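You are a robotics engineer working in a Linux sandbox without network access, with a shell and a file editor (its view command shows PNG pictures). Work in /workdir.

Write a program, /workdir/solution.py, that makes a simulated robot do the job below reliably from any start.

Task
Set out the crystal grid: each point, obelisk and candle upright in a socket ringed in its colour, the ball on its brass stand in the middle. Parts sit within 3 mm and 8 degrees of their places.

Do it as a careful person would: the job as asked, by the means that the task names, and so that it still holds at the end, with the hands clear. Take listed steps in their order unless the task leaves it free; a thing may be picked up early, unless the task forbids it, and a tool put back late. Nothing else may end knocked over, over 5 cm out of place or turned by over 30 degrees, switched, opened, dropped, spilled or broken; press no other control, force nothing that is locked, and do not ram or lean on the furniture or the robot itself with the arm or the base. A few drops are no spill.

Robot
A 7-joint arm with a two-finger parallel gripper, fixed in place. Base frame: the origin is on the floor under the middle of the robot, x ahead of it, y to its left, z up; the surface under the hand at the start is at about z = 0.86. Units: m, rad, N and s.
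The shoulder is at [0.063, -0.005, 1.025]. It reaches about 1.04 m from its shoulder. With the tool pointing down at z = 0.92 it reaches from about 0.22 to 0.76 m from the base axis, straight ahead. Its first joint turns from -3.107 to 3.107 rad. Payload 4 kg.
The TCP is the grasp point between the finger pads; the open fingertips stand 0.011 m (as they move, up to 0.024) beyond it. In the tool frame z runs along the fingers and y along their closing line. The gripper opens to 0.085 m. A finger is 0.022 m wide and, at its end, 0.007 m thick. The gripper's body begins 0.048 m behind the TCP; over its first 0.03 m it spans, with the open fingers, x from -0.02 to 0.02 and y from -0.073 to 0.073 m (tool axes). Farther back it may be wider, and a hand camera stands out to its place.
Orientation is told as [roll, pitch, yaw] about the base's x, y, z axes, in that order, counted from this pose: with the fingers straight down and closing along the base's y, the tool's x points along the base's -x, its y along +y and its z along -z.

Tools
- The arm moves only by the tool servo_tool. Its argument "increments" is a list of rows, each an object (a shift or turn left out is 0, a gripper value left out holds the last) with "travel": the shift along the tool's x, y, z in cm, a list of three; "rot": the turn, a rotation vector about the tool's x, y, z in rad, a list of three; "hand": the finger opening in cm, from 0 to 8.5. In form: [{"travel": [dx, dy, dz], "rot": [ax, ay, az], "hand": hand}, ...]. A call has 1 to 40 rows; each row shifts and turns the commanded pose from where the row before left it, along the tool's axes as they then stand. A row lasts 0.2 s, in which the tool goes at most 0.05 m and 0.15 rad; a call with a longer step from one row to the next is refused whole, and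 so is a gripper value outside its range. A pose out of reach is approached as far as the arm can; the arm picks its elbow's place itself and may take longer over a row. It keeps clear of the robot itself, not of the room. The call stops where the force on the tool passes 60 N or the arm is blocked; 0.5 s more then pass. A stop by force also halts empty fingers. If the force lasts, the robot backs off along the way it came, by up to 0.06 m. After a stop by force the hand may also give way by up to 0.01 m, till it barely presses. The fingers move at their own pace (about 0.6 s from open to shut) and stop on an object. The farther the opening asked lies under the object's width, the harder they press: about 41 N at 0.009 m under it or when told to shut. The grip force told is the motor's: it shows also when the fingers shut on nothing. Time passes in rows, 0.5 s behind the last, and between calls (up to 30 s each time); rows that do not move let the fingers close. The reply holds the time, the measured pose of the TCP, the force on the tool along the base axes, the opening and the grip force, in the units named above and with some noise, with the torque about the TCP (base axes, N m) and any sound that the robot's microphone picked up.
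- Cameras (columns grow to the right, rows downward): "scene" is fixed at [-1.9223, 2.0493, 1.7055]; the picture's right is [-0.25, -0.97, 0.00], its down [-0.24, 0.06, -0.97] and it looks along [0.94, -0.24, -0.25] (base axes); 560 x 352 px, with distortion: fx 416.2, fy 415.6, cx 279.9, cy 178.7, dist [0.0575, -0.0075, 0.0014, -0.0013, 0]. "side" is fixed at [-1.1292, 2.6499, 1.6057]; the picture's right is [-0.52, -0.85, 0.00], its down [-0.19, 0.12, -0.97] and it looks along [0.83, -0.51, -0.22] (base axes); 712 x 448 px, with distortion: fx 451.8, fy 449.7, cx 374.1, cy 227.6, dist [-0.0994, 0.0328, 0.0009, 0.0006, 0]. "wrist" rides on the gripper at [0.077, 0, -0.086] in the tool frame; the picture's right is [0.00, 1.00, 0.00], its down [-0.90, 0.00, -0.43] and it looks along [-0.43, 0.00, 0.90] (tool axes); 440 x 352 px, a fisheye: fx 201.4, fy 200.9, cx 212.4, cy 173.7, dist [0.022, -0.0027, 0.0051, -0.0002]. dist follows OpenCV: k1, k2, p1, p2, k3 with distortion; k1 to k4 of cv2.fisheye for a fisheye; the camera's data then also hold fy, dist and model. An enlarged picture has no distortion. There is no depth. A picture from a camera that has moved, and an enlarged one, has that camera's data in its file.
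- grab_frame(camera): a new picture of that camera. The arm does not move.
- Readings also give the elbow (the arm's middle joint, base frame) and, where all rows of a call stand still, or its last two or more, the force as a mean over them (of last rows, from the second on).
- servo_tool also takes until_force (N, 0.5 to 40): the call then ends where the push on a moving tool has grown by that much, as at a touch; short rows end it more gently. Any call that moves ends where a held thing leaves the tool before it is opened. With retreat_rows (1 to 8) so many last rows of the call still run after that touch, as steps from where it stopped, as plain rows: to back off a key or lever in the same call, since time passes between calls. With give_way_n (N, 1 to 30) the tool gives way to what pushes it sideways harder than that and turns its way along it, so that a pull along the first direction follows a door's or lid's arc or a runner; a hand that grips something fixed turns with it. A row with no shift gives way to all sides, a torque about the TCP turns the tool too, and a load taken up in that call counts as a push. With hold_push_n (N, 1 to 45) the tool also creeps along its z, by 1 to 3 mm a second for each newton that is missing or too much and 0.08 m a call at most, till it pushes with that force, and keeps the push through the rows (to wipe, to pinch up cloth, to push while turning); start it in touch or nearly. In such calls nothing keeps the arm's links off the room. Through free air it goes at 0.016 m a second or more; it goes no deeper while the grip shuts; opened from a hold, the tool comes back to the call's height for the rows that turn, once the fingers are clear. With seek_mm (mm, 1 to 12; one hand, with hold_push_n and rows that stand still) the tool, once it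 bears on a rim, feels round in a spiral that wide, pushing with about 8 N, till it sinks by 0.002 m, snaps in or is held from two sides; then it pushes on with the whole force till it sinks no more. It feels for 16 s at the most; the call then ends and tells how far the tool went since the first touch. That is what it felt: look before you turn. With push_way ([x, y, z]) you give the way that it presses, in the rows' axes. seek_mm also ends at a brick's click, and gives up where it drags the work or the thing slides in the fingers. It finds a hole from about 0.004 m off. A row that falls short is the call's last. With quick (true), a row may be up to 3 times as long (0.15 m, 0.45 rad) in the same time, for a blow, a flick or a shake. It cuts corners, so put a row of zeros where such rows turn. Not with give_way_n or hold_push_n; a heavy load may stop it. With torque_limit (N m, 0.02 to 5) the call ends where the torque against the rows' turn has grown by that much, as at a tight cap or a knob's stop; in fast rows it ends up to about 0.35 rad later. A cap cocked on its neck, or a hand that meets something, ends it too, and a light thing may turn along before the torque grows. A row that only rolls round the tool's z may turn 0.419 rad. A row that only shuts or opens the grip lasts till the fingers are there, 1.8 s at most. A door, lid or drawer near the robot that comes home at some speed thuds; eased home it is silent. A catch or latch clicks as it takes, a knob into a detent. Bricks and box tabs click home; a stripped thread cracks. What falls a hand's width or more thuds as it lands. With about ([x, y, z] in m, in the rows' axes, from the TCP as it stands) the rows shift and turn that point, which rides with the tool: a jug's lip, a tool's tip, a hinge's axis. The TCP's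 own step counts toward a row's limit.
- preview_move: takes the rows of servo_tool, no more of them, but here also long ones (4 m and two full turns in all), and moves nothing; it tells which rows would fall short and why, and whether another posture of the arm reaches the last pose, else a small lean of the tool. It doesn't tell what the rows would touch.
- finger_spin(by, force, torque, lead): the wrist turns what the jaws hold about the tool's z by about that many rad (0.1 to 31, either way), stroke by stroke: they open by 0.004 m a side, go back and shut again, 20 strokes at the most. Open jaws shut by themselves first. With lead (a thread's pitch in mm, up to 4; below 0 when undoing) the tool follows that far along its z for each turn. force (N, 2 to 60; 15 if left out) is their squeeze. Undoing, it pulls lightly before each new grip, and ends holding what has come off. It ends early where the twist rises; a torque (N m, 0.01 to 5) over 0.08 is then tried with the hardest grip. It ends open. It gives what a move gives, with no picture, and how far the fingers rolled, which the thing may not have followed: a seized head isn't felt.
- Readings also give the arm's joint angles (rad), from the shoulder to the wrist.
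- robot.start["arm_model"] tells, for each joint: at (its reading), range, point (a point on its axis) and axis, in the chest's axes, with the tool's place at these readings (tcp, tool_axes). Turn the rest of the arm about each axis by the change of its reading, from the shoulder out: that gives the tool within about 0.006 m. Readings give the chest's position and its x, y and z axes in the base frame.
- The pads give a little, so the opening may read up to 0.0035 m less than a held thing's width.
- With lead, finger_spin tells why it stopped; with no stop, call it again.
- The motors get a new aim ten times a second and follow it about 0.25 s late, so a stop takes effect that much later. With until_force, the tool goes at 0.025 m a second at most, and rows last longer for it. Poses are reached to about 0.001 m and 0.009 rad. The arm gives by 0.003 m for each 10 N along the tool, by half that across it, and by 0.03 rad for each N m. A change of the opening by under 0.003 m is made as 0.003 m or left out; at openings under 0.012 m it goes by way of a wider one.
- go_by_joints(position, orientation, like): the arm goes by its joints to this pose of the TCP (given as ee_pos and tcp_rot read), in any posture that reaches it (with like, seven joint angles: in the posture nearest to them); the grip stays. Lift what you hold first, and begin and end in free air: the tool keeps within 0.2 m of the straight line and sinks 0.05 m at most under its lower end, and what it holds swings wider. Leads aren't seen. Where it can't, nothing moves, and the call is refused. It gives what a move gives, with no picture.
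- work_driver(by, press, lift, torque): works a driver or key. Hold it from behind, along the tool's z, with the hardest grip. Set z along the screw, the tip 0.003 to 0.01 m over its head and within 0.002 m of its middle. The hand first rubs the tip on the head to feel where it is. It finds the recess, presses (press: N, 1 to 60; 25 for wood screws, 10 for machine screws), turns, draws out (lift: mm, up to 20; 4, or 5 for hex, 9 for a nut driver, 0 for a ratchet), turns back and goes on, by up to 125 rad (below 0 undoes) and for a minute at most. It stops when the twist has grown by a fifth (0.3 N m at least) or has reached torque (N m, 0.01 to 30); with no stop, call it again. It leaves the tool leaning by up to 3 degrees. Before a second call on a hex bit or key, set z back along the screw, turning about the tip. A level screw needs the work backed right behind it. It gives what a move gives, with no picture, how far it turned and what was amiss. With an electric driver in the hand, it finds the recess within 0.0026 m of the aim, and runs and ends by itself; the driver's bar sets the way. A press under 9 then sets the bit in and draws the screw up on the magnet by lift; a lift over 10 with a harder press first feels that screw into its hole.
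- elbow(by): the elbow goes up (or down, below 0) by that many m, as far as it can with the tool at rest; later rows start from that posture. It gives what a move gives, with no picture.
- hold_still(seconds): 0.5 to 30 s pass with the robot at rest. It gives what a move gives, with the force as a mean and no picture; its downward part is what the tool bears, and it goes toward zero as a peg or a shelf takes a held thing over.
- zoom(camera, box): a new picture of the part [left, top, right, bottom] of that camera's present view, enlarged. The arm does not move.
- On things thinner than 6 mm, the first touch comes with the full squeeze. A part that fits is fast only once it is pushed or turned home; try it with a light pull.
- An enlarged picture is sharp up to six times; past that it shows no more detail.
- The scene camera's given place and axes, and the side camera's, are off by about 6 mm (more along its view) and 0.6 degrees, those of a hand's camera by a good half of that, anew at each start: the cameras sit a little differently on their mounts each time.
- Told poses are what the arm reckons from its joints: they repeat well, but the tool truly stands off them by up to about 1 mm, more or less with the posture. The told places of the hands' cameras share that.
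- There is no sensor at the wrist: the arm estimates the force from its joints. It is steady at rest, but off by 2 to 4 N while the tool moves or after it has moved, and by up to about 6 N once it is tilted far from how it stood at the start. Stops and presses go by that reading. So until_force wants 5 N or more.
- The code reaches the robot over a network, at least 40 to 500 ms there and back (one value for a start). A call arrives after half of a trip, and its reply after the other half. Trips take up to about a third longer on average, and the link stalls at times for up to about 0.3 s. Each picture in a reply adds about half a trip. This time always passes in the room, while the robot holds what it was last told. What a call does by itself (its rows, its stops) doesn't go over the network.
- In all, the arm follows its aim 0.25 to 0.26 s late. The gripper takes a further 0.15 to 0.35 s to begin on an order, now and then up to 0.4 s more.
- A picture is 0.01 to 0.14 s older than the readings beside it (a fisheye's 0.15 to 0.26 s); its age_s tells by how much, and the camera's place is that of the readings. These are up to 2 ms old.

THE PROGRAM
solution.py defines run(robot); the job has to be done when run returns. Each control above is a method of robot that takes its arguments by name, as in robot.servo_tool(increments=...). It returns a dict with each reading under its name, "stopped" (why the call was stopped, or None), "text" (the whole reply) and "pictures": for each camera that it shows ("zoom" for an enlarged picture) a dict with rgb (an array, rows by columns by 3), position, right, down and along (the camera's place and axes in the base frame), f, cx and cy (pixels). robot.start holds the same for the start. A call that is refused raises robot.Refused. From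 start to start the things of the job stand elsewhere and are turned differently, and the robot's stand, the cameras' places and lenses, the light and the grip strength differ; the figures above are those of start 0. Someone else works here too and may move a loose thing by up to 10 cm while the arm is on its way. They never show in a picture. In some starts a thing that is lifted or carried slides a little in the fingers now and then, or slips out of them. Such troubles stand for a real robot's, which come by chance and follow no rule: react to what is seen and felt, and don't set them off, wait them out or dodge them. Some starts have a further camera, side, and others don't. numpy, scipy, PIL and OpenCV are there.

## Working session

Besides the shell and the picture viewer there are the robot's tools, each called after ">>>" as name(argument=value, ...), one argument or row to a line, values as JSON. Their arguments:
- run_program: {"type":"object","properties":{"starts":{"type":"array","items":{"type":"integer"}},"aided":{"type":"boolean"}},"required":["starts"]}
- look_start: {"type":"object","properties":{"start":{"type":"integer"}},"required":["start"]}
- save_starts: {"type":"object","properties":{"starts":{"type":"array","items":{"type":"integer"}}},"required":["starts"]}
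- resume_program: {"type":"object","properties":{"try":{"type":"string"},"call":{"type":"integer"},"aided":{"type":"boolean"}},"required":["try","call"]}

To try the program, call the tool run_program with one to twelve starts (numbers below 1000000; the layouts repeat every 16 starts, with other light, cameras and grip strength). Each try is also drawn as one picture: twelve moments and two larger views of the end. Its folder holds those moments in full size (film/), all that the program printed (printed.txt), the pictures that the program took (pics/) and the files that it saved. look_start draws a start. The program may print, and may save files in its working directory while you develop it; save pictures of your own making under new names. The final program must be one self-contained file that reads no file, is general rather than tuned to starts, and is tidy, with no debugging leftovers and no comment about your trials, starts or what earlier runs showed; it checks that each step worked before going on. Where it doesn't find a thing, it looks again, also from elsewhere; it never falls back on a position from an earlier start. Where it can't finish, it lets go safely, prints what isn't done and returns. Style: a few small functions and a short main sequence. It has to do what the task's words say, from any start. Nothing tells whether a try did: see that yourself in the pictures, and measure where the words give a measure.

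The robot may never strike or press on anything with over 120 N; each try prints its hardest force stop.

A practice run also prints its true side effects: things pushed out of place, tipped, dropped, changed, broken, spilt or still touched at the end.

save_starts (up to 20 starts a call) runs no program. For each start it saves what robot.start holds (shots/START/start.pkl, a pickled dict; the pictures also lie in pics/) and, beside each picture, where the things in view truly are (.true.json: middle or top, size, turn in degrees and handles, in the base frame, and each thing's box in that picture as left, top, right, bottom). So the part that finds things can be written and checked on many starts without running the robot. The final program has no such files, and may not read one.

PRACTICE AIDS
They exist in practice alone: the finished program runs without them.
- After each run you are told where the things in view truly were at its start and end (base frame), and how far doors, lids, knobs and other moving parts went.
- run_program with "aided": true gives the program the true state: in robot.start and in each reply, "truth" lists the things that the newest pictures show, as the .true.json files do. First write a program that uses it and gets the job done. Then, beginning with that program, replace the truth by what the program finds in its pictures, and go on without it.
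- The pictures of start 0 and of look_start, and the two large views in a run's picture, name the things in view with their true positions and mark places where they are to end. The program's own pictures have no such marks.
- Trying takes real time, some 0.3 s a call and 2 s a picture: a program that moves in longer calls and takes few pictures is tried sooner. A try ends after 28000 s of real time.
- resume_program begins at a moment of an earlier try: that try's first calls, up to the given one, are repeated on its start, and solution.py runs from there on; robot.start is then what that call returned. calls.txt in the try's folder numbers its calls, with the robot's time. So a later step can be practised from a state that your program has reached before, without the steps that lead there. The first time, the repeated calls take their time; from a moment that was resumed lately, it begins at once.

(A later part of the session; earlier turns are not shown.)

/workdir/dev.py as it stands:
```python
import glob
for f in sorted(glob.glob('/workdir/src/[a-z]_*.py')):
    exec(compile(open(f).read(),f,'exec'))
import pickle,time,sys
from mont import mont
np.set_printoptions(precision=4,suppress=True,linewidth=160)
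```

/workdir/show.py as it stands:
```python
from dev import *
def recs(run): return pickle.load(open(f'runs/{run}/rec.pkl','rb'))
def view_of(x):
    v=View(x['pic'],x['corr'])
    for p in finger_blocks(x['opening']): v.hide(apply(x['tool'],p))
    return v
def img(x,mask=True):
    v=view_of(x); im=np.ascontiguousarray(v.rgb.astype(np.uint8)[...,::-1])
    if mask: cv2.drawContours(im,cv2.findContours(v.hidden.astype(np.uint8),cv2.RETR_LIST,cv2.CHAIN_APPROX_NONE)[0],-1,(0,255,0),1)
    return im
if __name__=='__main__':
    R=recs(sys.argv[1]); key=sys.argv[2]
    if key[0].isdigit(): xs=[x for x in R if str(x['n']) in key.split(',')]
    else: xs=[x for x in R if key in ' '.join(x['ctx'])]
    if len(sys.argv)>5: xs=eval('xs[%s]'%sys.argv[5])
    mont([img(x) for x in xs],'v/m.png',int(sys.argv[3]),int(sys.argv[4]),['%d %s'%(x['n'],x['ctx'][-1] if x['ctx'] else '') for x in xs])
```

>>> run_program(
  starts=[0,2,4,5,6,7],
  aided=true,
)

```text
start 0: the program ran to its end; ended at 635 s after 337 calls; force stops 0; side effects: none; picture: runs/009_start0/film.png
truly, at the start (base frame, m): amethyst point middle [0.365, 0.489, 0.89], turned -30.0 degrees; rose quartz point middle [0.462, 0.078, 0.89], turned 34.0 degrees; citrine point middle [0.315, 0.393, 0.89], turned -89.0 degrees; aventurine point middle [0.563, 0.069, 0.89], turned 96.0 degrees; sodalite point middle [0.334, 0.526, 0.89], turned 66.0 degrees; jasper point middle [0.416, 0.047, 0.89], turned 62.0 degrees; agate obelisk middle [0.689, -0.023, 0.883], turned -155.0 degrees; spell candle middle [0.192, 0.422, 0.891], turned 50.0 degrees; agate obelisk middle [0.526, 0.414, 0.883], turned -141.0 degrees; spell candle middle [0.555, 0.286, 0.891], turned -49.0 degrees;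 agate obelisk middle [0.129, 0.374, 0.883], turned 49.0 degrees; spell candle middle [0.597, 0.009, 0.891], turned 58.0 degrees; ball stand middle [0.633, 0.065, 0.876], turned -59.0 degrees; crystal ball middle [0.545, -0.115, 0.878], turned 126.0 degrees; grid board middle [0.387, 0.236, 0.87], turned -48.0 degrees; stand block middle [0.541, 0.126, 0.867], turned -48.0 degrees
truly, at the end (base frame, m): amethyst point middle [0.425, 0.271, 0.9], turned 102.0 degrees; rose quartz point middle [0.375, 0.286, 0.9], turned -79.0 degrees; citrine point middle [0.336, 0.251, 0.9], turned 162.0 degrees; aventurine point middle [0.348, 0.201, 0.9], turned 42.0 degrees; sodalite point middle [0.397, 0.185, 0.9], turned -18.0 degrees; jasper point middle [0.435, 0.219, 0.9], turned -78.0 degrees; agate obelisk middle [0.309, 0.165, 0.893], turned 42.0 degrees; spell candle middle [0.464, 0.305, 0.901], turned 2.0 degrees; agate obelisk middle [0.485, 0.203, 0.893], turned 72.0 degrees; spell candle middle [0.287, 0.267, 0.901], turned -141.0 degrees; agate obelisk middle [0.365, 0.337, 0.893], turned -78.0 degrees; spell candle middle [0.408, 0.134, 0.901], turned 39.0 degrees; ball stand middle [0.386, 0.235, 0.887], turned -77.0 degrees; crystal ball middle [0.386, 0.235, 0.918], turned -13.0 degrees; grid board middle [0.386, 0.235, 0.87], turned -48.0 degrees; black salt jar lid middle [0.642, 0.238, 0.942], turned -59.0 degrees
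truly, parts that move: cauldron handle turns from 0 (shut) to 207 (open) degrees: -0 at the start, -0 to -0 on the way, -0 at the end
aventurine point stopped on the way up: stopped in row 4: the held thing left
jasper point stopped on the way up: stopped in row 4: the held thing left

start 2: the program ran to its end; ended at 562 s after 289 calls; force stops 0; side effects: none; picture: runs/009_start2/film.png
truly, at the start (base frame, m): amethyst point middle [0.362, 0.63, 0.89], turned -136.0 degrees; rose quartz point middle [0.495, 0.091, 0.89], turned 158.0 degrees; citrine point middle [0.456, 0.484, 0.89], turned -133.0 degrees; aventurine point middle [0.456, -0.033, 0.89], turned -33.0 degrees; sodalite point middle [0.551, 0.52, 0.89], turned -21.0 degrees; jasper point middle [0.563, 0.047, 0.89], turned -83.0 degrees; agate obelisk middle [0.532, -0.061, 0.883], turned 79.0 degrees; spell candle middle [0.506, 0.459, 0.891], turned 56.0 degrees; agate obelisk middle [0.555, 0.461, 0.883], turned 82.0 degrees; spell candle middle [0.572, -0.133, 0.891], turned -173.0 degrees; agate obelisk middle [0.626, 0.625, 0.883], turned 50.0 degrees; spell candle middle [0.466, -0.088, 0.891], turned -126.0 degrees; ball stand middle [0.622, -0.032, 0.876], turned -54.0 degrees; crystal ball middle [0.441, 0.074, 0.878], turned 59.0 degrees; grid board middle [0.522, 0.278, 0.87], turned -82.0 degrees
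truly, at the end (base frame, m): amethyst point middle [0.574, 0.285, 0.9], turned 129.0 degrees; rose quartz point middle [0.541, 0.325, 0.9], turned 8.0 degrees; citrine point middle [0.489, 0.318, 0.9], turned 128.0 degrees; aventurine point middle [0.47, 0.27, 0.9], turned -171.0 degrees; sodalite point middle [0.503, 0.228, 0.9], turned -51.0 degrees; jasper point middle [0.554, 0.236, 0.9], turned -172.0 degrees; agate obelisk middle [0.56, 0.374, 0.893], turned -22.0 degrees; spell candle middle [0.484, 0.181, 0.901], turned 19.0 degrees; agate obelisk middle [0.586, 0.196, 0.893], turned -142.0 degrees; spell candle middle [0.625, 0.293, 0.901], turned 106.0 degrees; agate obelisk middle [0.419, 0.261, 0.893], turned 98.0 degrees; spell candle middle [0.457, 0.358, 0.901], turned -118.0 degrees; ball stand middle [0.522, 0.278, 0.887], turned -166.0 degrees; crystal ball middle [0.522, 0.278, 0.918], turned 67.0 degrees; grid board middle [0.522, 0.277, 0.87], turned -82.0 degrees; stand block middle [0.588, 0.1, 0.867], turned -82.0 degrees
truly, parts that move: cauldron handle turns from 0 (shut) to 207 (open) degrees: -0 at the start, -0 to -0 on the way, -0 at the end

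start 4: the program ran to its end; ended at 831 s after 373 calls; force stops 0; side effects: none; picture: runs/009_start4/film.png
truly, at the start (base frame, m): amethyst point middle [0.494, 0.382, 0.89], turned 180.0 degrees; rose quartz point middle [0.667, -0.221, 0.89], turned -16.0 degrees; citrine point middle [0.55, 0.382, 0.89], turned 175.0 degrees; aventurine point middle [0.599, -0.232, 0.89], turned -96.0 degrees; sodalite point middle [0.533, 0.455, 0.89], turned -125.0 degrees; jasper point middle [0.556, -0.037, 0.89], turned 47.0 degrees; agate obelisk middle [0.498, -0.041, 0.883], turned -6.0 degrees; spell candle middle [0.598, 0.431, 0.891], turned -178.0 degrees; agate obelisk middle [0.741, 0.31, 0.883], turned 54.0 degrees; spell candle middle [0.798, 0.082, 0.891], turned 112.0 degrees; agate obelisk middle [0.647, 0.384, 0.883], turned 128.0 degrees; spell candle middle [0.492, -0.14, 0.891], turned 17.0 degrees; ball stand middle [0.56, -0.118, 0.876], turned 170.0 degrees; crystal ball middle [0.647, -0.124, 0.878], turned -149.0 degrees; grid board middle [0.576, 0.161, 0.87], turned -85.0 degrees
truly, at the end (base frame, m): amethyst point middle [0.623, 0.164, 0.9], turned 125.0 degrees; rose quartz point middle [0.593, 0.207, 0.9], turned -175.0 degrees; citrine point middle [0.541, 0.201, 0.9], turned 126.0 degrees; aventurine point middle [0.519, 0.155, 0.9], turned 126.0 degrees; sodalite point middle [0.55, 0.112, 0.9], turned 65.0 degrees; jasper point middle [0.601, 0.117, 0.9], turned -52.0 degrees; agate obelisk middle [0.467, 0.15, 0.893], turned 96.0 degrees; spell candle middle [0.675, 0.169, 0.901], turned 97.0 degrees; agate obelisk middle [0.632, 0.075, 0.893], turned 126.0 degrees; spell candle middle [0.798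, 0.082, 0.891], turned 112.0 degrees; agate obelisk middle [0.615, 0.253, 0.893], turned -24.0 degrees; spell candle middle [0.51, 0.244, 0.901], turned -113.0 degrees; ball stand middle [0.571, 0.159, 0.887], turned -172.0 degrees; crystal ball middle [0.571, 0.159, 0.918], turned 159.0 degrees; grid board middle [0.571, 0.159, 0.87], turned -85.0 degrees; stand block middle [0.633, -0.02, 0.867], turned -85.0 degrees
truly, parts that move: cauldron handle turns from 0 (shut) to 207 (open) degrees: -0 at the start, -0 to -0 on the way, -0 at the end
candle the fingers met something: stopped in row 4: the force on th
candle the fingers met something: stopped in row 4: the force on th
candle the fingers met something: stopped in row 4: the force on th
candle the fingers met something: stopped in row 4: the force on th
stand the board is not where it was
stand the board is not where it was
ball the board is not where it was

start 5: the program ran to its end; ended at 347 s after 176 calls; force stops 0; side effects: none; picture: runs/009_start5/film.png
truly, at the start (base frame, m): rose quartz point middle [0.682, -0.054, 0.89], turned 15.0 degrees; citrine point middle [0.61, 0.436, 0.89], turned 99.0 degrees; aventurine point middle [0.523, 0.001, 0.89], turned -135.0 degrees; sodalite point middle [0.663, 0.432, 0.89], turned -113.0 degrees; jasper point middle [0.501, -0.066, 0.89], turned 115.0 degrees; agate obelisk middle [0.591, -0.112, 0.883], turned 103.0 degrees; spell candle middle [0.535, 0.587, 0.891], turned -155.0 degrees; agate obelisk middle [0.513, 0.406, 0.883], turned -112.0 degrees; spell candle middle [0.608, -0.158, 0.891], turned -180.0 degrees; agate obelisk middle [0.569, 0.474, 0.883], turned 77.0 degrees; spell candle middle [0.608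, -0.215, 0.891], turned 7.0 degrees; ball stand middle [0.584, 0.014, 0.876], turned -160.0 degrees; crystal ball middle [0.671, -0.212, 0.878], turned -134.0 degrees; grid board middle [0.618, 0.205, 0.87], turned -89.0 degrees; stand block middle [0.66, 0.02, 0.867], turned -89.0 degrees
truly, at the end (base frame, m): amethyst point middle [0.67, 0.206, 0.9], turned -119.0 degrees; rose quartz point middle [0.644, 0.25, 0.9], turned -180.0 degrees; citrine point middle [0.591, 0.25, 0.9], turned 1.0 degrees; aventurine point middle [0.566, 0.204, 0.9], turned 121.0 degrees; sodalite point middle [0.592, 0.16, 0.9], turned -120.0 degrees; jasper point middle [0.645, 0.16, 0.9], turned 61.0 degrees; agate obelisk middle [0.67, 0.295, 0.893], turned -29.0 degrees; spell candle middle [0.535, 0.587, 0.891], turned -155.0 degrees; agate obelisk middle [0.513, 0.406, 0.883], turned -112.0 degrees; spell candle middle [0.608, -0.158, 0.891], turned -180.0 degrees; agate obelisk middle [0.569, 0.474, 0.883], turned 77.0 degrees; spell candle middle [0.608, -0.215, 0.891], turned 7.0 degrees; ball stand middle [0.584, 0.014, 0.876], turned -160.0 degrees; crystal ball middle [0.671, -0.212, 0.878], turned -134.0 degrees; grid board middle [0.618, 0.205, 0.87], turned -89.0 degrees; stand block middle [0.66, 0.02, 0.867], turned -89.0 degrees
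truly, parts that move: cauldron handle turns from 0 (shut) to 207 (open) degrees: -0 at the start, -0 to -0 on the way, -0 at the end
rows, **options))
              ~~~~~~~~~~~~~~~~~~~~~^^^^^^^^^^^^^^^^^^^^^^^^^^^^
  File "solution.py", line 1202, in g
    rep = f(**kw); s.n += 1
           ~~~~~~~~~~~~^^
Refused: row 1 steps farther than a row can; nothing moved

start 6: the program ran to its end; ended at 622 s after 292 calls; force stops 0; side effects: none; picture: runs/009_start6/film.png
truly, at the start (base frame, m): amethyst point middle [0.642, 0.325, 0.89], turned -153.0 degrees; rose quartz point middle [0.676, -0.225, 0.89], turned 50.0 degrees; citrine point middle [0.764, 0.183, 0.89], turned 180.0 degrees; aventurine point middle [0.702, -0.3, 0.89], turned -48.0 degrees; sodalite point middle [0.458, 0.291, 0.89], turned -177.0 degrees; jasper point middle [0.528, -0.296, 0.89], turned 88.0 degrees; agate obelisk middle [0.628, -0.297, 0.883], turned -21.0 degrees; spell candle middle [0.782, 0.236, 0.891], turned -103.0 degrees; agate obelisk middle [0.593, 0.352, 0.883], turned 39.0 degrees; spell candle middle [0.487, -0.216, 0.891], turned -109.0 degrees; agate obelisk middle [0.436, 0.392, 0.883], turned 70.0 degrees; spell candle middle [0.588, -0.235, 0.891], turned 139.0 degrees; ball stand middle [0.65, -0.148, 0.876], turned 44.0 degrees; crystal ball middle [0.532, -0.095, 0.878], turned -51.0 degrees; cork ring middle [0.576, -0.16, 0.864], turned -84.0 degrees
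truly, at the end (base frame, m): amethyst point middle [0.637, 0.098, 0.9], turned 66.0 degrees; rose quartz point middle [0.606, 0.141, 0.9], turned -114.0 degrees; citrine point middle [0.555, 0.135, 0.9], turned 126.0 degrees; aventurine point middle [0.533, 0.087, 0.9], turned -114.0 degrees; sodalite point middle [0.564, 0.046, 0.9], turned 67.0 degrees; jasper point middle [0.615, 0.051, 0.9], turned -54.0 degrees; agate obelisk middle [0.482, 0.083, 0.893], turned 96.0 degrees; spell candle middle [0.689, 0.104, 0.901], turned 173.0 degrees; agate obelisk middle [0.646, 0.009, 0.893], turned 126.0 degrees; spell candle middle [0.543, -0.003, 0.901], turned -149.0 degrees; agate obelisk middle [0.628, 0.188, 0.893], turned -24.0 degrees; spell candle middle [0.524, 0.177, 0.901], turned 11.0 degrees; ball stand middle [0.585, 0.093, 0.887], turned -10.0 degrees; crystal ball middle [0.585, 0.093, 0.918], turned -165.0 degrees; grid board middle [0.585, 0.093, 0.87], turned -84.0 degrees; stand block middle [0.648, -0.083, 0.867], turned -84.0 degrees
truly, parts that move: cauldron handle turns from 0 (shut) to 207 (open) degrees: -0 at the start, -0 to -0 on the way, -0 at the end

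start 7: the program ran to its end; ended at 795 s after 398 calls; force stops 0; side effects: cg stand on the floor; picture: runs/009_start7/film.png
truly, at the start (base frame, m): amethyst point middle [0.617, 0.347, 0.89], turned 87.0 degrees; rose quartz point middle [0.511, -0.048, 0.89], turned 96.0 degrees; citrine point middle [0.633, 0.415, 0.89], turned 166.0 degrees; aventurine point middle [0.634, -0.324, 0.89], turned -89.0 degrees; sodalite point middle [0.577, 0.452, 0.89], turned -8.0 degrees; jasper point middle [0.539, -0.252, 0.89], turned -71.0 degrees; agate obelisk middle [0.441, -0.096, 0.883], turned -93.0 degrees; spell candle middle [0.696, 0.332, 0.891], turned -63.0 degrees; agate obelisk middle [0.551, 0.383, 0.883], turned -176.0 degrees; spell candle middle [0.675, -0.091, 0.891], turned 165.0 degrees; agate obelisk middle [0.762, 0.279, 0.883], turned -56.0 degrees; spell candle middle [0.58, -0.166, 0.891], turned 47.0 degrees; ball stand middle [0.556, -0.072, 0.874], turned -82.0 degrees; crystal ball middle [0.632, -0.225, 0.878], turned 53.0 degrees; grid board middle [0.592, 0.109, 0.87], turned -93.0 degrees
truly, at the end (base frame, m): rose quartz point middle [0.622, 0.152, 0.9], turned -64.0 degrees; citrine point middle [0.663, 0.442, 0.87], turned 137.0 degrees; aventurine point middle [0.54, 0.112, 0.9], turned 117.0 degrees; sodalite point middle [0.564, 0.065, 0.9], turned 177.0 degrees; jasper point middle [0.616, 0.063, 0.9], turned 176.0 degrees; agate obelisk middle [0.65, 0.196, 0.893], turned -124.0 degrees; spell candle middle [0.546, 0.201, 0.901], turned -131.0 degrees; agate obelisk middle [0.638, 0.015, 0.893], turned 27.0 degrees; spell candle middle [0.536, 0.022, 0.901], turned 117.0 degrees; agate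 obelisk middle [0.489, 0.116, 0.893], turned 87.0 degrees; spell candle middle [0.697, 0.102, 0.901], turned -46.0 degrees; ball stand middle [0.206, 0.901, 0.405], turned -44.0 degrees; crystal ball middle [0.632, -0.225, 0.878], turned 53.0 degrees
truly, parts that move: cauldron handle turns from 0 (shut) to 207 (open) degrees: -0 at the start, -0 to -0 on the way, -0 at the end
citrine point stopped on the way up: stopped in row 5: the held thing left
citrine point no safe grip
citrine point no safe grip
citrine point no safe grip
stand not found
rows, **options))
              ~~~~~~~~~~~~~~~~~~~~~^^^^^^^^^^^^^^^^^^^^^^^^^^^^
  File "solution.py", line 1202, in g
    rep = f(**kw); s.n += 1
           ~~~~~~~~~~~~^^
Refused: row 1 steps farther than a row can; nothing moved
```

```bash
cd /workdir && cat > lg.sh <<'EOF'
#!/bin/bash
# lg.sh run from to : log lines between call numbers
awk -v a=$2 -v b=$3 '{ if (match($0,/#[0-9]+/)) n=substr($0,RSTART+1,RLENGTH-1)+0; if (n>=a && n<=b) print }' runs/$1/log.txt | grep -v "^> [^a]" | sed -e "s/  */ /g; s/{'until_force': \([0-9]*\)}/uf\1/; s/{'camera': 'wrist', 'box':/box/; s/stopped in row/row/" | cut -c1-${4:-190}
EOF
chmod +x lg.sh; grep -n "TROUBLE advance\|Refused:" runs/009_start[0457]/log.txt | cut -c1-150; tail -32 runs/009_start5/log.txt | grep -v "^  File\|^    \|^> [^a]" | cut -c1-200; grep -h "lower_into [0-9]" runs/009_start4/log.txt; grep -h -c seek_mm runs/009_start*/log.txt
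```

```text
runs/009_start0/log.txt:210:! TROUBLE advance stopped on the way up: stopped in row 4: the held thing left the tool; the commanded pose is now the mea
runs/009_start0/log.txt:313:! TROUBLE advance stopped on the way up: stopped in row 4: the held thing left the tool; the commanded pose is now the mea
runs/009_start4/log.txt:483:! TROUBLE advance the fingers met something: stopped in row 4: the force on the tool changed by as much as was asked; the 
runs/009_start4/log.txt:511:! TROUBLE advance the fingers met something: stopped in row 4: the force on the tool changed by as much as was asked; the 
runs/009_start4/log.txt:539:! TROUBLE advance the fingers met something: stopped in row 4: the force on the tool changed by as much as was asked; the 
runs/009_start4/log.txt:567:! TROUBLE advance the fingers met something: stopped in row 4: the force on the tool changed by as much as was asked; the 
runs/009_start4/log.txt:594:! TROUBLE advance the board is not where it was
runs/009_start4/log.txt:633:! TROUBLE advance the board is not where it was
runs/009_start4/log.txt:700:! TROUBLE advance the board is not where it was
runs/009_start5/log.txt:359:Refused: row 1 steps farther than a row can; nothing moved
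runs/009_start7/log.txt:167:! TROUBLE advance stopped on the way up: stopped in row 5: the held thing left the tool; the commanded pose is now the mea
runs/009_start7/log.txt:185:! TROUBLE advance no safe grip
runs/009_start7/log.txt:202:! TROUBLE advance no safe grip
runs/009_start7/log.txt:219:! TROUBLE advance no safe grip
runs/009_start7/log.txt:597:! TROUBLE advance not found
runs/009_start7/log.txt:720:Refused: row 1 steps farther than a row can; nothing moved
Refused: row 1 steps farther than a row can; nothing moved

< lower_into 0.0s point True foot [-1.43 -0.97  0.4 ]
< lower_into 0.0s point True foot [ 0.22  0.14 -0.25]
< lower_into 0.0s point True foot [-2.84 -0.64  0.14]
< lower_into 0.0s point True foot [-0.32  0.35  0.32]
< lower_into 0.0s point True foot [0.46 0.14 0.93]
< lower_into 0.0s point True foot [-0.21 -0.45 -0.13]
< lower_into 0.0s obelisk True foot [ 0.57 -0.24 -0.64]
< lower_into 0.0s obelisk True foot [ 0.2   0.35 -0.69]
< lower_into 0.0s obelisk True foot [-0.46  0.2   0.34]
< lower_into 0.0s candle True foot [-0.02  0.57 -0.54]
< lower_into 0.0s candle True foot [-0.79 -0.31 -0.04]
< lower_into 0.0s ball True foot [-0.25 -0.49  0.21]
1
2
3
0
4
0
```

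```bash
cd /workdir && grep -h -B7 -A2 seek_mm runs/009_start4/log.txt | grep -v "^>" | sed -e "s/  */ /g" | cut -c1-230 | head -24; ./lg.sh 009_start5 173 177; grep -n "#.*" runs/009_start4/log.txt | awk -F: '$1>468 && $1<484' | cut -c1-200; sed -n 468,484p runs/009_start4/log.txt | grep "^<" | cut -c1-200
```

```text
< measure_hold 0.1s point dfoot [ 0.16 0.51 -0.65] drot [-0.27 0.06 -0.01] fit 1.02 true [ 0.38 0.45 -0.54] tilt 0
< measure_socket 0.0s dboard [ 0.16 -0.69 0.25]
 #81 t161 servo n1 p [627.7 166. 931.9] err [-0.65 0.54 0.7 ] F [ 0.2 1.1 -2.1] open 20.0 g 31.7 q1 0.42 
 #82 t162 servo n1 p [628.8 164.8 928.7] err [-0.4 -0.26 0.5 ] F [ 2.7 -0.5 -0.2] open 20.0 g 31.9 q1 0.42 
 #83 t165 servo n13 {'until_force': 8} p [628.9 165.4 923.7] err [-0.05 -0.47 13.5 ] F [ 1. -1. -0.6] open 20.0 g 31.7 q1 0.42 stopped in row 7: FORCE
 #84 t173 servo n2 {'hold_push_n': 10, 'seek_mm': 3, 'push_way': [np.float64(0.003999989333341867), np.float64(-0.0019999826666989334), np.float64(0.9999900000273332)]} p [626. 164.1 915.6] err [-2.9 -1.3 -8.1] F [2.3 0.6 0.3] ope
 TEXT mean force: [0.82, -0.58, 6.08] | the tool went since the first touch: [-0.0025, -0.0011, 0.0002] | stopped in row 2: it sank and bears again, or is held from two sides; the commanded pose is now the measured one
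< lower_into 0.0s point True foot [-1.43 -0.97 0.4 ]
--
< measure_hold 0.1s point dfoot [ 0.42 0.28 -0.56] drot [ 0.07 0.37 -0.03] fit 1.00 true [ 0.77 -0.3 -0.54] tilt 0
< measure_socket 0.0s dboard [-1.67 -1.4 0.42]
 #112 t238 servo n1 p [545.1 201.7 931.9] err [ 0.05 -0.18 0.34] F [ 1.2 1. -1.7] open 20.0 g 32.0 q1 0.53 
 #113 t239 servo n1 p [545.2 201.9 928.6] err [0.26 0.02 0.04] F [2.4 1.4 0.4] open 20.0 g 32.2 q1 0.53 
 #114 t241 servo n13 {'until_force': 8} p [545.3 202.2 924.4] err [ 0.57 0.53 13.84] F [ 1.7 0.1 -0.8] open 20.0 g 31.9 q1 0.53 stopped in row 8: FORCE
 #115 t257 servo n2 {'hold_push_n': 10, 'seek_mm': 3, 'push_way': [np.float64(0.0019999986666669337), np.float64(0.002999989500013025), np.float64(0.9999935000130417)]} p [541.4 200.6 915.7] err [-3.9 -1.6 -8.7] F [ 3.4 1.1 -1. ] 
 TEXT mean force: [2.08, 0.19, 5.13] | the tool went since the first touch: [-0.0038, -0.0013, 0.0001] | stopped in row 2: it sank and bears again, or is held from two sides; the commanded pose is now the measured one
< lower_into 0.0s point True foot [-2.84 -0.64 0.14]
--
< measure_hold 0.1s candle dfoot [-0.61 0.17 -0.16] drot [ 0. -0.26 0. ] fit 0.96 true [-0.21 -0.56 1.16] tilt 0
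< measure_socket 0.1s dboard [-4.2 -1.27 0.35]
 #234 t541 servo n1 p [673.7 171.7 938.3] err [-0.28 0.02 0.51] F [ 4.3 2.3 -1.1] open 19.6 g 32.0 q1 0.40 
 #235 t542 servo n1 p [674.1 171.8 933.8] err [-0.24 0.34 -0.99] F [2.7 1.5 0.2] open 19.6 g 32.0 q1 0.40 
 #236 t545 servo n13 {'until_force': 8} p [674.4 171.6 929.7] err [-0. 0.4 12.91] F [ 2.3 -0.4 -0.4] open 19.6 g 32.0 q1 0.40 stopped in row 8: FORCE
 #237 t554 servo n2 {'hold_push_n': 10, 'seek_mm': 3, 'push_way': [np.float64(-0.17213833761259542), np.float64(0.0019701442575609934), np.float64(0.9850708153506409)]} p [671.8 170.7 921.7] err [-2.6 -0.9 -8. ] F [ 2.9 2.4 -1.6] 
 #173 t345 servo n5 p [672. 293.7 920.8] err [ -0.3 -0.6 -70.27] F [-1. -0.5 -1.5] open 32.4 g 0.1 q1 0.43 
 #174 zoom box [177, 161, 257, 241]}
< is_seated 0.0s obelisk True 0.92 [ 0.48 -0.08 0. ] 0.0
< insert 0.3s goal [668.61 296.31 871.23] r[ 0. 0. -29.3]
< advance 0.6s 
> advance:obelisk
< choose_move 0.0s cost 0.77 tilt 10 q[ 0.7 0.95 0. 0.83 -0.11 1.23 0.68] goalq[ 0.47 0.47 0. 1.72 0.11 0.8 -0.53]
 #175 t346 servo n4 p [670.6 293.4 930. ] err [ -1.4 -0.3 -61.05] F [-1.6 -2.8 -1.5] open 32.4 g 0.0 q1 0.42 
Traceback (most recent call last):
 File "solution.py", line 1263, in run
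 try: _run(_Spy(robot))
 ~~~~^^^^^^^^^^^^^
 File "solution.py", line 1182, in run
 advance(arm, table, parts, part)
 ~~~~~~~^^^^^^^^^^^^^^^^^^^^^^^^^
 File "solution.py", line 1227, in g
 r = f(*a, **k)
 File "solution.py", line 1166, in advance
 if close_look(arm, table, part, choose_move(table, parts, part).pick):
 ~~~~~~~~~~^^^^^^^^^^^^^^^^^^^^^^^^^^^^^^^^^^^^^^^^^^^^^^^^^^^^^^^^
 File "solution.py", line 1227, in g
 r = f(*a, **k)
 File "solution.py", line 1065, in close_look
 travel(arm, table, shifted(pick, -0.09 * pick[:3, 2]), opening=part.shape.width + 0.03)
 ~~~~~~^^^^^^^^^^^^^^^^^^^^^^^^^^^^^^^^^^^^^^^^^^^^^^^^^^^^^^^^^^^^^^^^^^^^^^^^^^^^^^^^^
 File "solution.py", line 987, in travel
 if not arm.swing(aloft(table, goal, points), lambda pose: aloft(table, pose, points), opening):
 ~~~~~~~~~^^^^^^^^^^^^^^^^^^^^^^^^^^^^^^^^^^^^^^^^^^^^^^^^^^^^^^^^^^^^^^^^^^^^^^^^^^^^^^
 File "solution.py", line 798, in swing
 return self.follow(poses[1:] + poses[-1:], opening)
 ~~~~~~~~~~~^^^^^^^^^^^^^^^^^^^^^^^^^^^^^^^^^
 File "solution.py", line 767, in follow
 self.note(self.robot.servo_tool(increments=rows, **options))
 ~~~~~~~~~~~~~~~~~~~~~^^^^^^^^^^^^^^^^^^^^^^^^^^^^
 File "solution.py", line 1202, in g
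 rep = f(**kw); s.n += 1
Refused: row 1 steps farther than a row can; nothing moved

474:  #241 t562 servo n15 5.0  p [767.9  63.9 996. ] err [ 0.88 -0.59 -0.02] F [ 3.5 -0.9 -1.1] open 50.4 g 0.1 q1 -0.08 
475:  #242 zoom {'camera': 'wrist', 'box': [178, 127, 250, 199]}
480:  #243 t564 servo n3 3.6000000000000005  p [793.9  79.2 987.8] err [ 0.13 -0.6  -0.7 ] F [ 1.5 -0.8 -1.1] open 36.3 g 0.1 q1 -0.04 
481:  #244 t567 servo n4  {'until_force': 10} p [794.5  79.5 931.2] err [ 0.73 -0.3  19.75] F [2.8 0.8 2. ] open 36.3 g 0.0 q1 -0.04 stopped in row 4: FORCE
< insert 0.2s goal [675.57 170.19 870.34] r[  0.    0.  -84.1]
< advance 0.6s 
< choose_move 0.1s cost 2.01 tilt 20 q[ 0.04  0.93  0.    0.88 -0.19  1.03  0.55] goalq[-0.05  0.39  0.    1.87 -0.43  0.71  1.24]
< close_look 0.1s True true d[ 0.01  0.25 -1.01] tilt 0
< choose_move 0.1s cost 2.01 tilt 20 q[ 0.04  0.93  0.    0.88 -0.19  1.03  0.55] goalq[-0.05  0.39  0.    1.87 -0.43  0.71  1.24]
```

```bash
cd /workdir && grep -h "measure_hold [0-9]" runs/009_start[024]/log.txt | sed -e "s/  */ /g; s/< measure_hold [0-9.]*s//"
```

```text
 point dfoot [-0.03 0.32 -0.28] drot [-0.32 -0.15 0.05] fit 0.95 true [-0.29 0.94 0.44] tilt 0
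 point dfoot [ 0.68 -0. 0.56] drot [-0.07 0.36 0.04] fit 0.98 true [-0.18 0.44 1.49] tilt 0
 point dfoot [-0.06 0.13 -0.53] drot [ 0.01 -0.21 0.04] fit 1.00 true [-0.27 0.77 -0.51] tilt 0
 point dfoot [0.65 0.31 0.1 ] drot [-0.1 0.44 0.07] fit 0.90 true [-0.36 -0.11 0.12] tilt 0
 point dfoot [-0.33 0.03 -0.34] drot [ 0.08 -0.36 0.03] fit 1.01 true [ 0.68 0.32 -0.43] tilt 0
 point dfoot [-0.18 -0.11 -0.49] drot [-0.27 -0.25 0.01] fit 0.99 true [0.53 0.27 0.04] tilt 1
 obelisk dfoot [-0.29 0.32 -0.32] drot [-0.12 -0.28 0.07] fit 0.95 true [0.14 0.07 0.6 ] tilt 0
 obelisk dfoot [-0.43 0.58 -0.23] drot [-0.08 -0.4 0.03] fit 0.90 true [ 0.73 0.98 -0.21] tilt 0
 obelisk dfoot [-0.13 0.05 0.83] drot [-0.13 -0.67 0.02] fit 0.95 true [ 0.57 0.94 -0.68] tilt 1
 candle dfoot [-0.58 0.09 0.82] drot [-0.2 -0.59 0. ] fit 0.83 true [0.39 0.51 2.35] tilt 0
 candle dfoot [-0.68 -0.02 1. ] drot [ 0.14 -0.74 -0. ] fit 0.78 true [-0.17 -0. 1.12] tilt 0
 candle dfoot [-0.92 -0.14 0.62] drot [ 0.04 -0.82 0. ] fit 0.82 true [0.64 0.1 1.54] tilt 0
 stand dfoot [ 0.54 -0.01 0.73] drot [0.01 1.1 0. ] fit 0.79 true [0.22 0.87 0.94] tilt 2
 ball dfoot [0.59 0.1 0.63] drot [-0. 0.03 0. ] fit 0.93 true [0.46 1.27 0.45] tilt 1
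 point dfoot [-0.4 0.74 -0.76] drot [-0.22 -0.39 0.02] fit 0.89 true [ 0.2 0.34 -0.14] tilt 0
 point dfoot [ 0.39 0.43 -0.26] drot [0.18 0.3 0.09] fit 0.92 true [-0.03 -0.29 0.38] tilt 0
 point dfoot [-0.7 0.29 -0.49] drot [-0.14 -0.96 -0. ] fit 0.62 true [ 0.27 0.31 -0.05] tilt 1
 point dfoot [0.15 0.52 0.11] drot [ 0.06 -0.11 0.05] fit 0.73 true [ 0.14 -0.46 0.24] tilt 0
 point dfoot [ 0.17 0.19 -0.62] drot [ 0.21 -0. 0. ] fit 0.93 true [ 0.3 0.78 -0.78] tilt 0
 point dfoot [-0.15 0.84 -1.18] drot [-0.3 -0.1 0.03] fit 0.99 true [ 0.13 0.37 -0.54] tilt 1
 obelisk dfoot [ 0.57 0.52 -0.04] drot [-0.21 0.61 0.12] fit 0.91 true [ 0.25 -0.27 0.68] tilt 0
 obelisk dfoot [0.38 0.74 0.07] drot [0.05 0.33 0.03] fit 1.01 true [ 0.54 -0.47 0.41] tilt 0
 obelisk dfoot [ 0.37 0.59 -0.15] drot [0.21 0.12 0.06] fit 0.97 true [ 0.06 -0.43 0.52] tilt 0
 candle dfoot [-0.7 0.44 0.23] drot [ 0.21 -0.78 0. ] fit 0.81 true [0.67 0.97 0.98] tilt 1
 candle dfoot [-0.78 0.19 0.37] drot [ 0.11 -0.77 0. ] fit 0.83 true [0.9 0.26 0.61] tilt 0
 candle dfoot [-0.88 -0.01 -0.12] drot [ 0.36 -0.88 0. ] fit 0.85 true [-0.17 0.68 0.52] tilt 0
 stand dfoot [0.31 0.22 0.47] drot [-0.09 0.26 0.01] fit 0.72 true [0.17 0.34 0.66] tilt 0
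 ball dfoot [ 0.46 0.58 -0.05] drot [-0. -0.04 -0. ] fit 0.92 true [-0.04 0.71 -0.21] tilt 0
 point dfoot [ 0.16 0.51 -0.65] drot [-0.27 0.06 -0.01] fit 1.02 true [ 0.38 0.45 -0.54] tilt 0
 point dfoot [0.51 0.29 0.33] drot [-0.02 0.16 0.04] fit 0.94 true [ 0.58 -0.92 0.04] tilt 0
 point dfoot [ 0.42 0.28 -0.56] drot [ 0.07 0.37 -0.03] fit 1.00 true [ 0.77 -0.3 -0.54] tilt 0
 point dfoot [ 0.1 0.1 -0.28] drot [ 0.03 -0.19 0.03] fit 0.89 true [-0.18 -0.82 -0.57] tilt 0
 point dfoot [-0.13 0.16 -1.25] drot [ 0.11 -0.07 0.01] fit 0.88 true [-0.5 0.04 -0.94] tilt 1
 point dfoot [ 0.22 0.49 -0.26] drot [-0.11 0. 0.01] fit 0.94 true [ 0.15 0.27 -0.45] tilt 0
 obelisk dfoot [ 0.32 0.38 -0.16] drot [-0.06 -0.01 -0. ] fit 0.97 true [ 0.05 -0.71 -0.09] tilt 0
 obelisk dfoot [0.51 0.26 0.17] drot [ 0.35 0.15 -0.07] fit 0.84 true [-0.37 -0.28 0.39] tilt 0
 obelisk dfoot [ 0.11 0.01 -0.29] drot [ 0.13 -0.14 -0.04] fit 0.96 true [-0.23 0.01 0.12] tilt 0
 candle dfoot [-0.49 0.37 0.59] drot [ 0.02 -0.49 -0. ] fit 0.74 true [ 0.06 -0.58 1.01] tilt 0
 candle dfoot [-0.61 0.17 -0.16] drot [ 0. -0.26 0. ] fit 0.96 true [-0.21 -0.56 1.16] tilt 0
 stand dfoot [ 0.3 0.08 -0.42] drot [ 0.07 0.37 -0. ] fit 0.91 true [-0.97 1.05 0.54] tilt 0
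 stand dfoot [ 0.86 0.19 14.5 ] drot [ 0.01 4.74 -0.01] fit 0.65 true [-0.5 2.75 5.62] tilt 1
 ball dfoot [-0.35 0.3 0.14] drot [0.01 0.09 0. ] fit 0.95 true [ 0.21 0.16 -0.15] tilt 0
 ball dfoot [ 3.75 0.33 -1.16] drot [-0.03 17.56 0. ] fit 0.79 true [ 0.6 -0.75 0.07] tilt 93
```

```bash
cd /workdir && grep -h "measure_hold [0-9]" runs/009_start[567]/log.txt | sed -e "s/  */ /g; s/< measure_hold [0-9.]*s//" | awk '{f=0; s=$0; gsub(/[][]/," ",s); split(s,a," "); if (a[3]^2+a[4]^2+a[5]^2>2.3 || a[11]<0.65) print}'; grep -h "close_look [0-9]" runs/009_start*/log.txt | grep -c False; sed -n '150,186p' runs/009_start7/log.txt | grep -v "^> [^a]" | grep -v "box\|zoom" | sed -e "s/  */ /g" | cut -c1-200;  grep -n "advance:stand\|advance:ball" runs/009_start7/log.txt
```

```text
 candle dfoot [-2.96 0.18 6.34] drot [-0.11 4.35 -0. ] fit 0.65 true [-4.87 -1.7 6.17] tilt 0
2
< choose_move 0.0s cost 1.20 tilt 10 q[ 0.66 0.96 0. 0.79 0.07 1.23 -0.4 ] goalq[ 0.28 0.53 0. 1.61 -0.04 0.83 0.21]
 #103 t210 servo n35 5.0 p [615.2 409.6 995.4] err [-0.04 -0.22 1.56] F [-2.1 0.4 0.6] open 50.0 g 0.0 q1 0.65 
< close_look 0.1s True true d[-0.6 -0.57 -4.9 ] tilt 0
< choose_move 0.0s cost 1.21 tilt 10 q[ 0.66 0.96 0. 0.79 0.07 1.23 -0.4 ] goalq[ 0.28 0.53 0. 1.61 -0.04 0.83 0.21]
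 #105 t211 servo n3 3.909401076758503 p [629.8 413.1 989.2] err [-0.21 -0.66 1.42] F [-2.4 1.5 -0.1] open 38.8 g 0.0 q1 0.65 
 #106 t215 servo n5 {'until_force': 10} p [629.6 413.5 906.6] err [-0.41 -0.26 1.39] F [-1. 1.2 -0.1] open 38.8 g 0.0 q1 0.65 
 #107 t216 servo n1 0 p [629.6 413.6 907. ] err [-0.41 -0.16 1.79] F [-1. 1.6 0. ] open 20.0 g 30.1 q1 0.65 
< pick_up 0.0s [-5.19 0.21 46.7 ] r[-122.29 122.27 -11.03]
 #108 t218 servo n6 p [629.4 413.5 977.6] err [ -0.61 -0.26 -34.47] F [-1.3 1.5 0.2] open 0.0 g 23.8 q1 0.65 stopped in row 5: the held thing left the tool
 TEXT stopped in row 5: the held thing left the tool; the commanded pose is now the measured one
! TROUBLE insert stopped on the way up: stopped in row 5: the held thing left the tool; the commanded pose is now the measured one
! TROUBLE advance stopped on the way up: stopped in row 5: the held thing left the tool; the commanded pose is now the measured one
 #109 t219 servo n1 4.0 p [629.5 413.5 977.8] err [0.1 0. 0.2] F [-1.2 1.5 0.7] open 40.0 g 0.1 q1 0.65 
> advance:citrine point
 #110 t220 servo n1 p [629.3 413.5 989.3] err [-0.1 0. -0.19] F [-0.8 1.4 -0.1] open 40.0 g 0.0 q1 0.65 
 #111 t222 servo n5 8.5 p [ 598.3 401.9 1055. ] err [-0.07 0.12 -0.16] F [-0.4 0.5 0.2] open 85.3 g 0.0 q1 0.59 
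 #113 t223 servo n3 8.5 p [ 524.7 402.3 1057.5] err [-0.35 -0.45 -0.08] F [-2.2 0.9 1.3] open 85.3 g 0.1 q1 0.64 
 #115 t225 servo n3 8.5 p [ 526.5 329. 1060.5] err [0.26 0.03 0.85] F [-0.9 0.9 -1.2] open 85.3 g 0.2 q1 0.54 
 #117 t227 servo n3 8.5 p [ 599.9 327.7 1057.1] err [ 0.46 -0.3 0.24] F [-1.2 1.2 -0.9] open 85.3 g 0.1 q1 0.50 
< find_parts 8.1s citr [660. 439.] 0.59 LYING; aven [ 635. -324.] 0.65; soda [576. 452.] 0.74; jasp [ 539. -251.] 0.67; obel [762. 280.] 0.74; obel [551. 383.] 0.73; obel [441. -96.] 0.72; cand [ 580.
< search 8.2s 
! TROUBLE choose_move no safe grip
! TROUBLE advance no safe grip
 #119 t237 servo n1 4.0 p [ 599.6 327.8 1057.2] err [ 0.16 -0.2 0.34] F [-1.1 1.1 -1. ] open 40.5 g 0.1 q1 0.50 
537:> advance:stand
599:> advance:stand
681:> advance:stand
```

```bash
cd /workdir && awk '/> advance:stand/{n++} n>=1' runs/009_start7/log.txt | grep -v "^> [^a]" | sed -e "s/  */ /g" | cut -c1-220 | head -32; cat > solution.py <<'EOF'
import numpy as np
def run(robot):
    print(robot.start['ee_pos'],robot.start['joint angles'],robot.start['tcp_rot'])
    r=robot.servo_tool(increments=[{'travel':[0,0,-1.5]}]*4)
    print(r['text'])
EOF
```

```text
> advance:stand
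 #274 t563 servo n1 p [541.4 204.4 991. ] err [ 0.3 -0.2 -0.16] F [-1.4 1.3 -0.5] open 31.6 g 0.0 q1 0.76 
 #275 t568 servo n22 8.5 p [ 654.7 -272. 1055.2] err [-1.52 -0.43 0.69] F [-2.5 3.2 -0.5] open 84.8 g 0.1 q1 -0.34 
 #276 zoom {'camera': 'wrist', 'box': [130, 0, 330, 200]}
 #277 t570 servo n5 8.5 p [ 544.1 -262.6 1059. ] err [-1.74 0.32 0.72] F [-0.1 2.6 -1.2] open 84.8 g 0.1 q1 -0.35 
 #278 zoom {'camera': 'wrist', 'box': [149, 0, 349, 200]}
 #279 t573 servo n7 8.5 p [ 412.7 -244.6 1068. ] err [-1.77 0.4 0.92] F [-0.7 1.3 -0.2] open 84.8 g 0.1 q1 -0.43 
 #280 zoom {'camera': 'wrist', 'box': [113, 16, 313, 216]}
 #281 t575 servo n6 8.5 p [ 531.2 -218. 1063.1] err [-1.5 0.05 0.95] F [-1.3 0.8 -1.1] open 84.8 g 0.0 q1 -0.32 
 #282 zoom {'camera': 'wrist', 'box': [113, 16, 313, 216]}
 #283 t577 servo n6 8.5 p [ 648.9 -192.2 1058.3] err [-1.53 -0.16 0.98] F [-1.3 2.3 -0.2] open 84.8 g 0.0 q1 -0.25 
 #284 zoom {'camera': 'wrist', 'box': [113, 16, 313, 216]}
 #285 t579 servo n6 8.5 p [ 766.1 -167.4 1053.7] err [-1.59 -0.85 0.67] F [-1.5 1.4 -0.3] open 84.8 g 0.1 q1 -0.20 
 #286 zoom {'camera': 'wrist', 'box': [113, 16, 313, 216]}
 #287 t581 servo n6 8.5 p [ 743.2 -47.1 1055.2] err [-0.84 -0.55 0.59] F [-1.3 0.2 -1. ] open 84.8 g 0.1 q1 -0.04 
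 #288 zoom {'camera': 'wrist', 'box': [113, 17, 313, 217]}
 #289 t584 servo n6 8.5 p [ 625.4 -72.1 1059.6] err [-1.54 -0.52 -0.01] F [ 0.4 1.1 -0.2] open 84.8 g 0.0 q1 -0.08 
 #290 zoom {'camera': 'wrist', 'box': [113, 16, 313, 216]}
 #291 t586 servo n6 8.5 p [ 508.2 -96.6 1065.2] err [-1.64 0.57 -0.2 ] F [-0.4 0.9 -0.1] open 84.8 g 0.0 q1 -0.13 
 #292 zoom {'camera': 'wrist', 'box': [114, 16, 314, 216]}
 #293 t588 servo n6 8.5 p [ 391.4 -123.3 1071.8] err [-1.54 0.7 0.11] F [-1.2 0.4 0.3] open 84.8 g 0.0 q1 -0.21 
 #294 zoom {'camera': 'wrist', 'box': [114, 16, 314, 216]}
 #295 t590 servo n6 8.5 p [ 367.9 0.7 1073.3] err [-0.99 0.94 -0.8 ] F [0.5 1.7 0.6] open 84.8 g 0.0 q1 -0.01 
 #296 zoom {'camera': 'wrist', 'box': [114, 16, 314, 216]}
 #297 t592 servo n6 8.5 p [ 485.3 25. 1067.2] err [-0.76 0.16 -0.12] F [-1.5 0.5 -1.3] open 84.8 g 0.0 q1 0.03 
 #298 zoom {'camera': 'wrist', 'box': [113, 16, 313, 216]}
 #299 t594 servo n6 8.5 p [ 602.6 49.1 1060.3] err [-0.15 -0.3 -0.6 ] F [-0.5 1.8 -0.5] open 84.8 g 0.0 q1 0.07 
 #300 zoom {'camera': 'wrist', 'box': [113, 17, 313, 217]}
 #301 t596 servo n6 8.5 p [ 719.8 72.7 1055.7] err [ 0.01 -1.05 0.22] F [-2.2 1.6 -0.4] open 84.8 g 0.1 q1 0.09 
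 #302 zoom {'camera': 'wrist', 'box': [112, 17, 312, 217]}
 #303 t598 servo n5 8.5 p [ 819.2 97.2 1050.2] err [-0.42 -0.35 -0.93] F [-2.3 1.7 -1.3] open 84.8 g 0.0 q1 0.12 
 #304 zoom {'camera': 'wrist', 'box': [114, 6, 314, 206]}
```

>>> resume_program(
  try="009_start5",
  call=172,
)

```text
start 5: the program ran to its end; ended at 345 s after 1 calls; force stops 0; side effects: none; picture: runs/010_start5/film.png
truly, at the start (base frame, m): rose quartz point middle [0.682, -0.054, 0.89], turned 15.0 degrees; citrine point middle [0.61, 0.436, 0.89], turned 99.0 degrees; aventurine point middle [0.523, 0.001, 0.89], turned -135.0 degrees; sodalite point middle [0.663, 0.432, 0.89], turned -113.0 degrees; jasper point middle [0.501, -0.066, 0.89], turned 115.0 degrees; agate obelisk middle [0.591, -0.112, 0.883], turned 103.0 degrees; spell candle middle [0.535, 0.587, 0.891], turned -155.0 degrees; agate obelisk middle [0.513, 0.406, 0.883], turned -112.0 degrees; spell candle middle [0.608, -0.158, 0.891], turned -180.0 degrees; agate obelisk middle [0.569, 0.474, 0.883], turned 77.0 degrees; spell candle middle [0.608, -0.215, 0.891], turned 7.0 degrees; ball stand middle [0.584, 0.014, 0.876], turned -160.0 degrees; crystal ball middle [0.671, -0.212, 0.878], turned -134.0 degrees; grid board middle [0.618, 0.205, 0.87], turned -89.0 degrees; stand block middle [0.66, 0.02, 0.867], turned -89.0 degrees
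truly, at the end (base frame, m): amethyst point middle [0.67, 0.206, 0.9], turned -119.0 degrees; rose quartz point middle [0.644, 0.25, 0.9], turned -180.0 degrees; citrine point middle [0.591, 0.25, 0.9], turned 1.0 degrees; aventurine point middle [0.566, 0.204, 0.9], turned 121.0 degrees; sodalite point middle [0.592, 0.16, 0.9], turned -120.0 degrees; jasper point middle [0.645, 0.16, 0.9], turned 61.0 degrees; agate obelisk middle [0.67, 0.295, 0.893], turned -29.0 degrees; spell candle middle [0.535, 0.587, 0.891], turned -155.0 degrees; agate obelisk middle [0.513, 0.406, 0.883], turned -112.0 degrees; spell candle middle [0.608, -0.158, 0.891], turned -180.0 degrees; agate obelisk middle [0.569, 0.474, 0.883], turned 77.0 degrees; spell candle middle [0.608, -0.215, 0.891], turned 7.0 degrees; ball stand middle [0.584, 0.014, 0.876], turned -160.0 degrees; crystal ball middle [0.671, -0.212, 0.878], turned -134.0 degrees; grid board middle [0.618, 0.205, 0.87], turned -89.0 degrees; stand block middle [0.66, 0.02, 0.867], turned -89.0 degrees
truly, parts that move: cauldron handle turns from 0 (shut) to 207 (open) degrees: -0 at the start, -0 to -0 on the way, -0 at the end
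[0.6718, 0.2939, 0.9099] [0.48, 1.319, 1.967, 0.169, -2.058, 1.991, 2.265] [0.003, 0.166, -0.511]
time_s: 344.7
ee_pos: [0.6728, 0.292, 0.9191]
tcp_rot: [0.005, 0.162, -0.513]
wrist_force: [-0.6, -0.7, -1.9]
ft_torque: [0.11, 0.02, 0.01]
opening: 0.0324
grip_force: 0.0
joint angles: [0.424, 1.286, 1.979, 0.037, -2.11, 1.963, 2.19]
elbow: [0.4349, 0.154, 1.137]
out of reach, approached as far as the arm can: row 2 (row 2: joint 4 at its end (1 is at the shoulder); short by 0.016 m and 0.0 rad)
joints allow a turn about the tool's z of: [5.236, -0.873]
chest position: [0.0, 0.0, 1.0249]
chest axes: [[1.0, 0.0, 0.0], [0.0, 1.0, 0.0], [0.0, 0.0, 1.0]]
```

```bash
cd /workdir && grep -m1 "find_parts [0-9]" runs/009_start7/log.txt | cut -c250-; python - <<'EOF'
from show import *
R=recs('009_start7'); last=None
for x in R:
    for t in x['truth'] or []:
        if t['name']=='ball stand' and (t['centre'],t['tilt'])!=last:
            last=(t['centre'],t['tilt']); print(x['n'],x['ctx'],last,t['yaw'])
for run in ('009_start0','009_start2','009_start4','009_start5','009_start6','009_start7'):
    R=recs(run); seen={}
    for x in R:
        for t in x['truth'] or []:
            if t['name'].split()[-1] in('obelisk','candle'): continue
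            o=seen.get(t['name'])
            if o and np.linalg.norm(np.subtract(o[0],t['centre']))>0.004 and abs(o[0][2]-t['centre'][2])<0.003 : print(run,t['name'],o,x['n'],t['centre'],t['yaw'],x['ctx'])
            seen[t['name']]=(t['centre'],x['n'])
EOF
grep -B3 "close_look [0-9.]*s False" runs/009_start*/log.txt | cut -c1-200
```

```text
0.87; cand [675. -90.] 0.83; cand [696. 332.] 0.83; stand MISSING; ball [ 632. -224.] 0.93
4 ['find_board'] ([0.556, -0.072, 0.874], 89) -82.0
009_start0 aventurine point ([0.563, 0.069, 0.89], 127) 135 [0.572, 0.07, 0.89] 92.0 ['advance:aventurine point', 'search:aventurine point']
009_start4 amethyst point ([0.623, 0.165, 0.9], 347) 351 [0.627, 0.165, 0.901] 126.0 ['advance:ball', 'search:ball']
009_start4 amethyst point ([0.627, 0.165, 0.901], 359) 366 [0.623, 0.164, 0.9] 125.0 ['advance:ball', 'insert:ball']
runs/009_start4/log.txt-> close_look:stand
runs/009_start4/log.txt-  #327 t727 servo n5 5.8  p [ 548.9  145.3 1009.4] err [-0.42 -1.77  0.37] F [ 4.7  1.6 -2.5] open 58.1 g 0.1 q1 0.10 
runs/009_start4/log.txt-  #328 zoom {'camera': 'wrist', 'box': [178, 123, 250, 195]}
runs/009_start4/log.txt:< close_look 0.1s False true d[-2.06 -0.92  5.99] tilt 28
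--
runs/009_start4/log.txt-> close_look:stand
runs/009_start4/log.txt-  #337 t751 servo n5 5.8  p [ 545.9  145.5 1009.3] err [-0.07 -1.55  0.27] F [ 2.3 -0.4  0.4] open 58.1 g 0.2 q1 0.12 
runs/009_start4/log.txt-  #338 zoom {'camera': 'wrist', 'box': [178, 124, 250, 196]}
runs/009_start4/log.txt:< close_look 0.1s False true d[-5.41 -0.93  5.99] tilt 28
```

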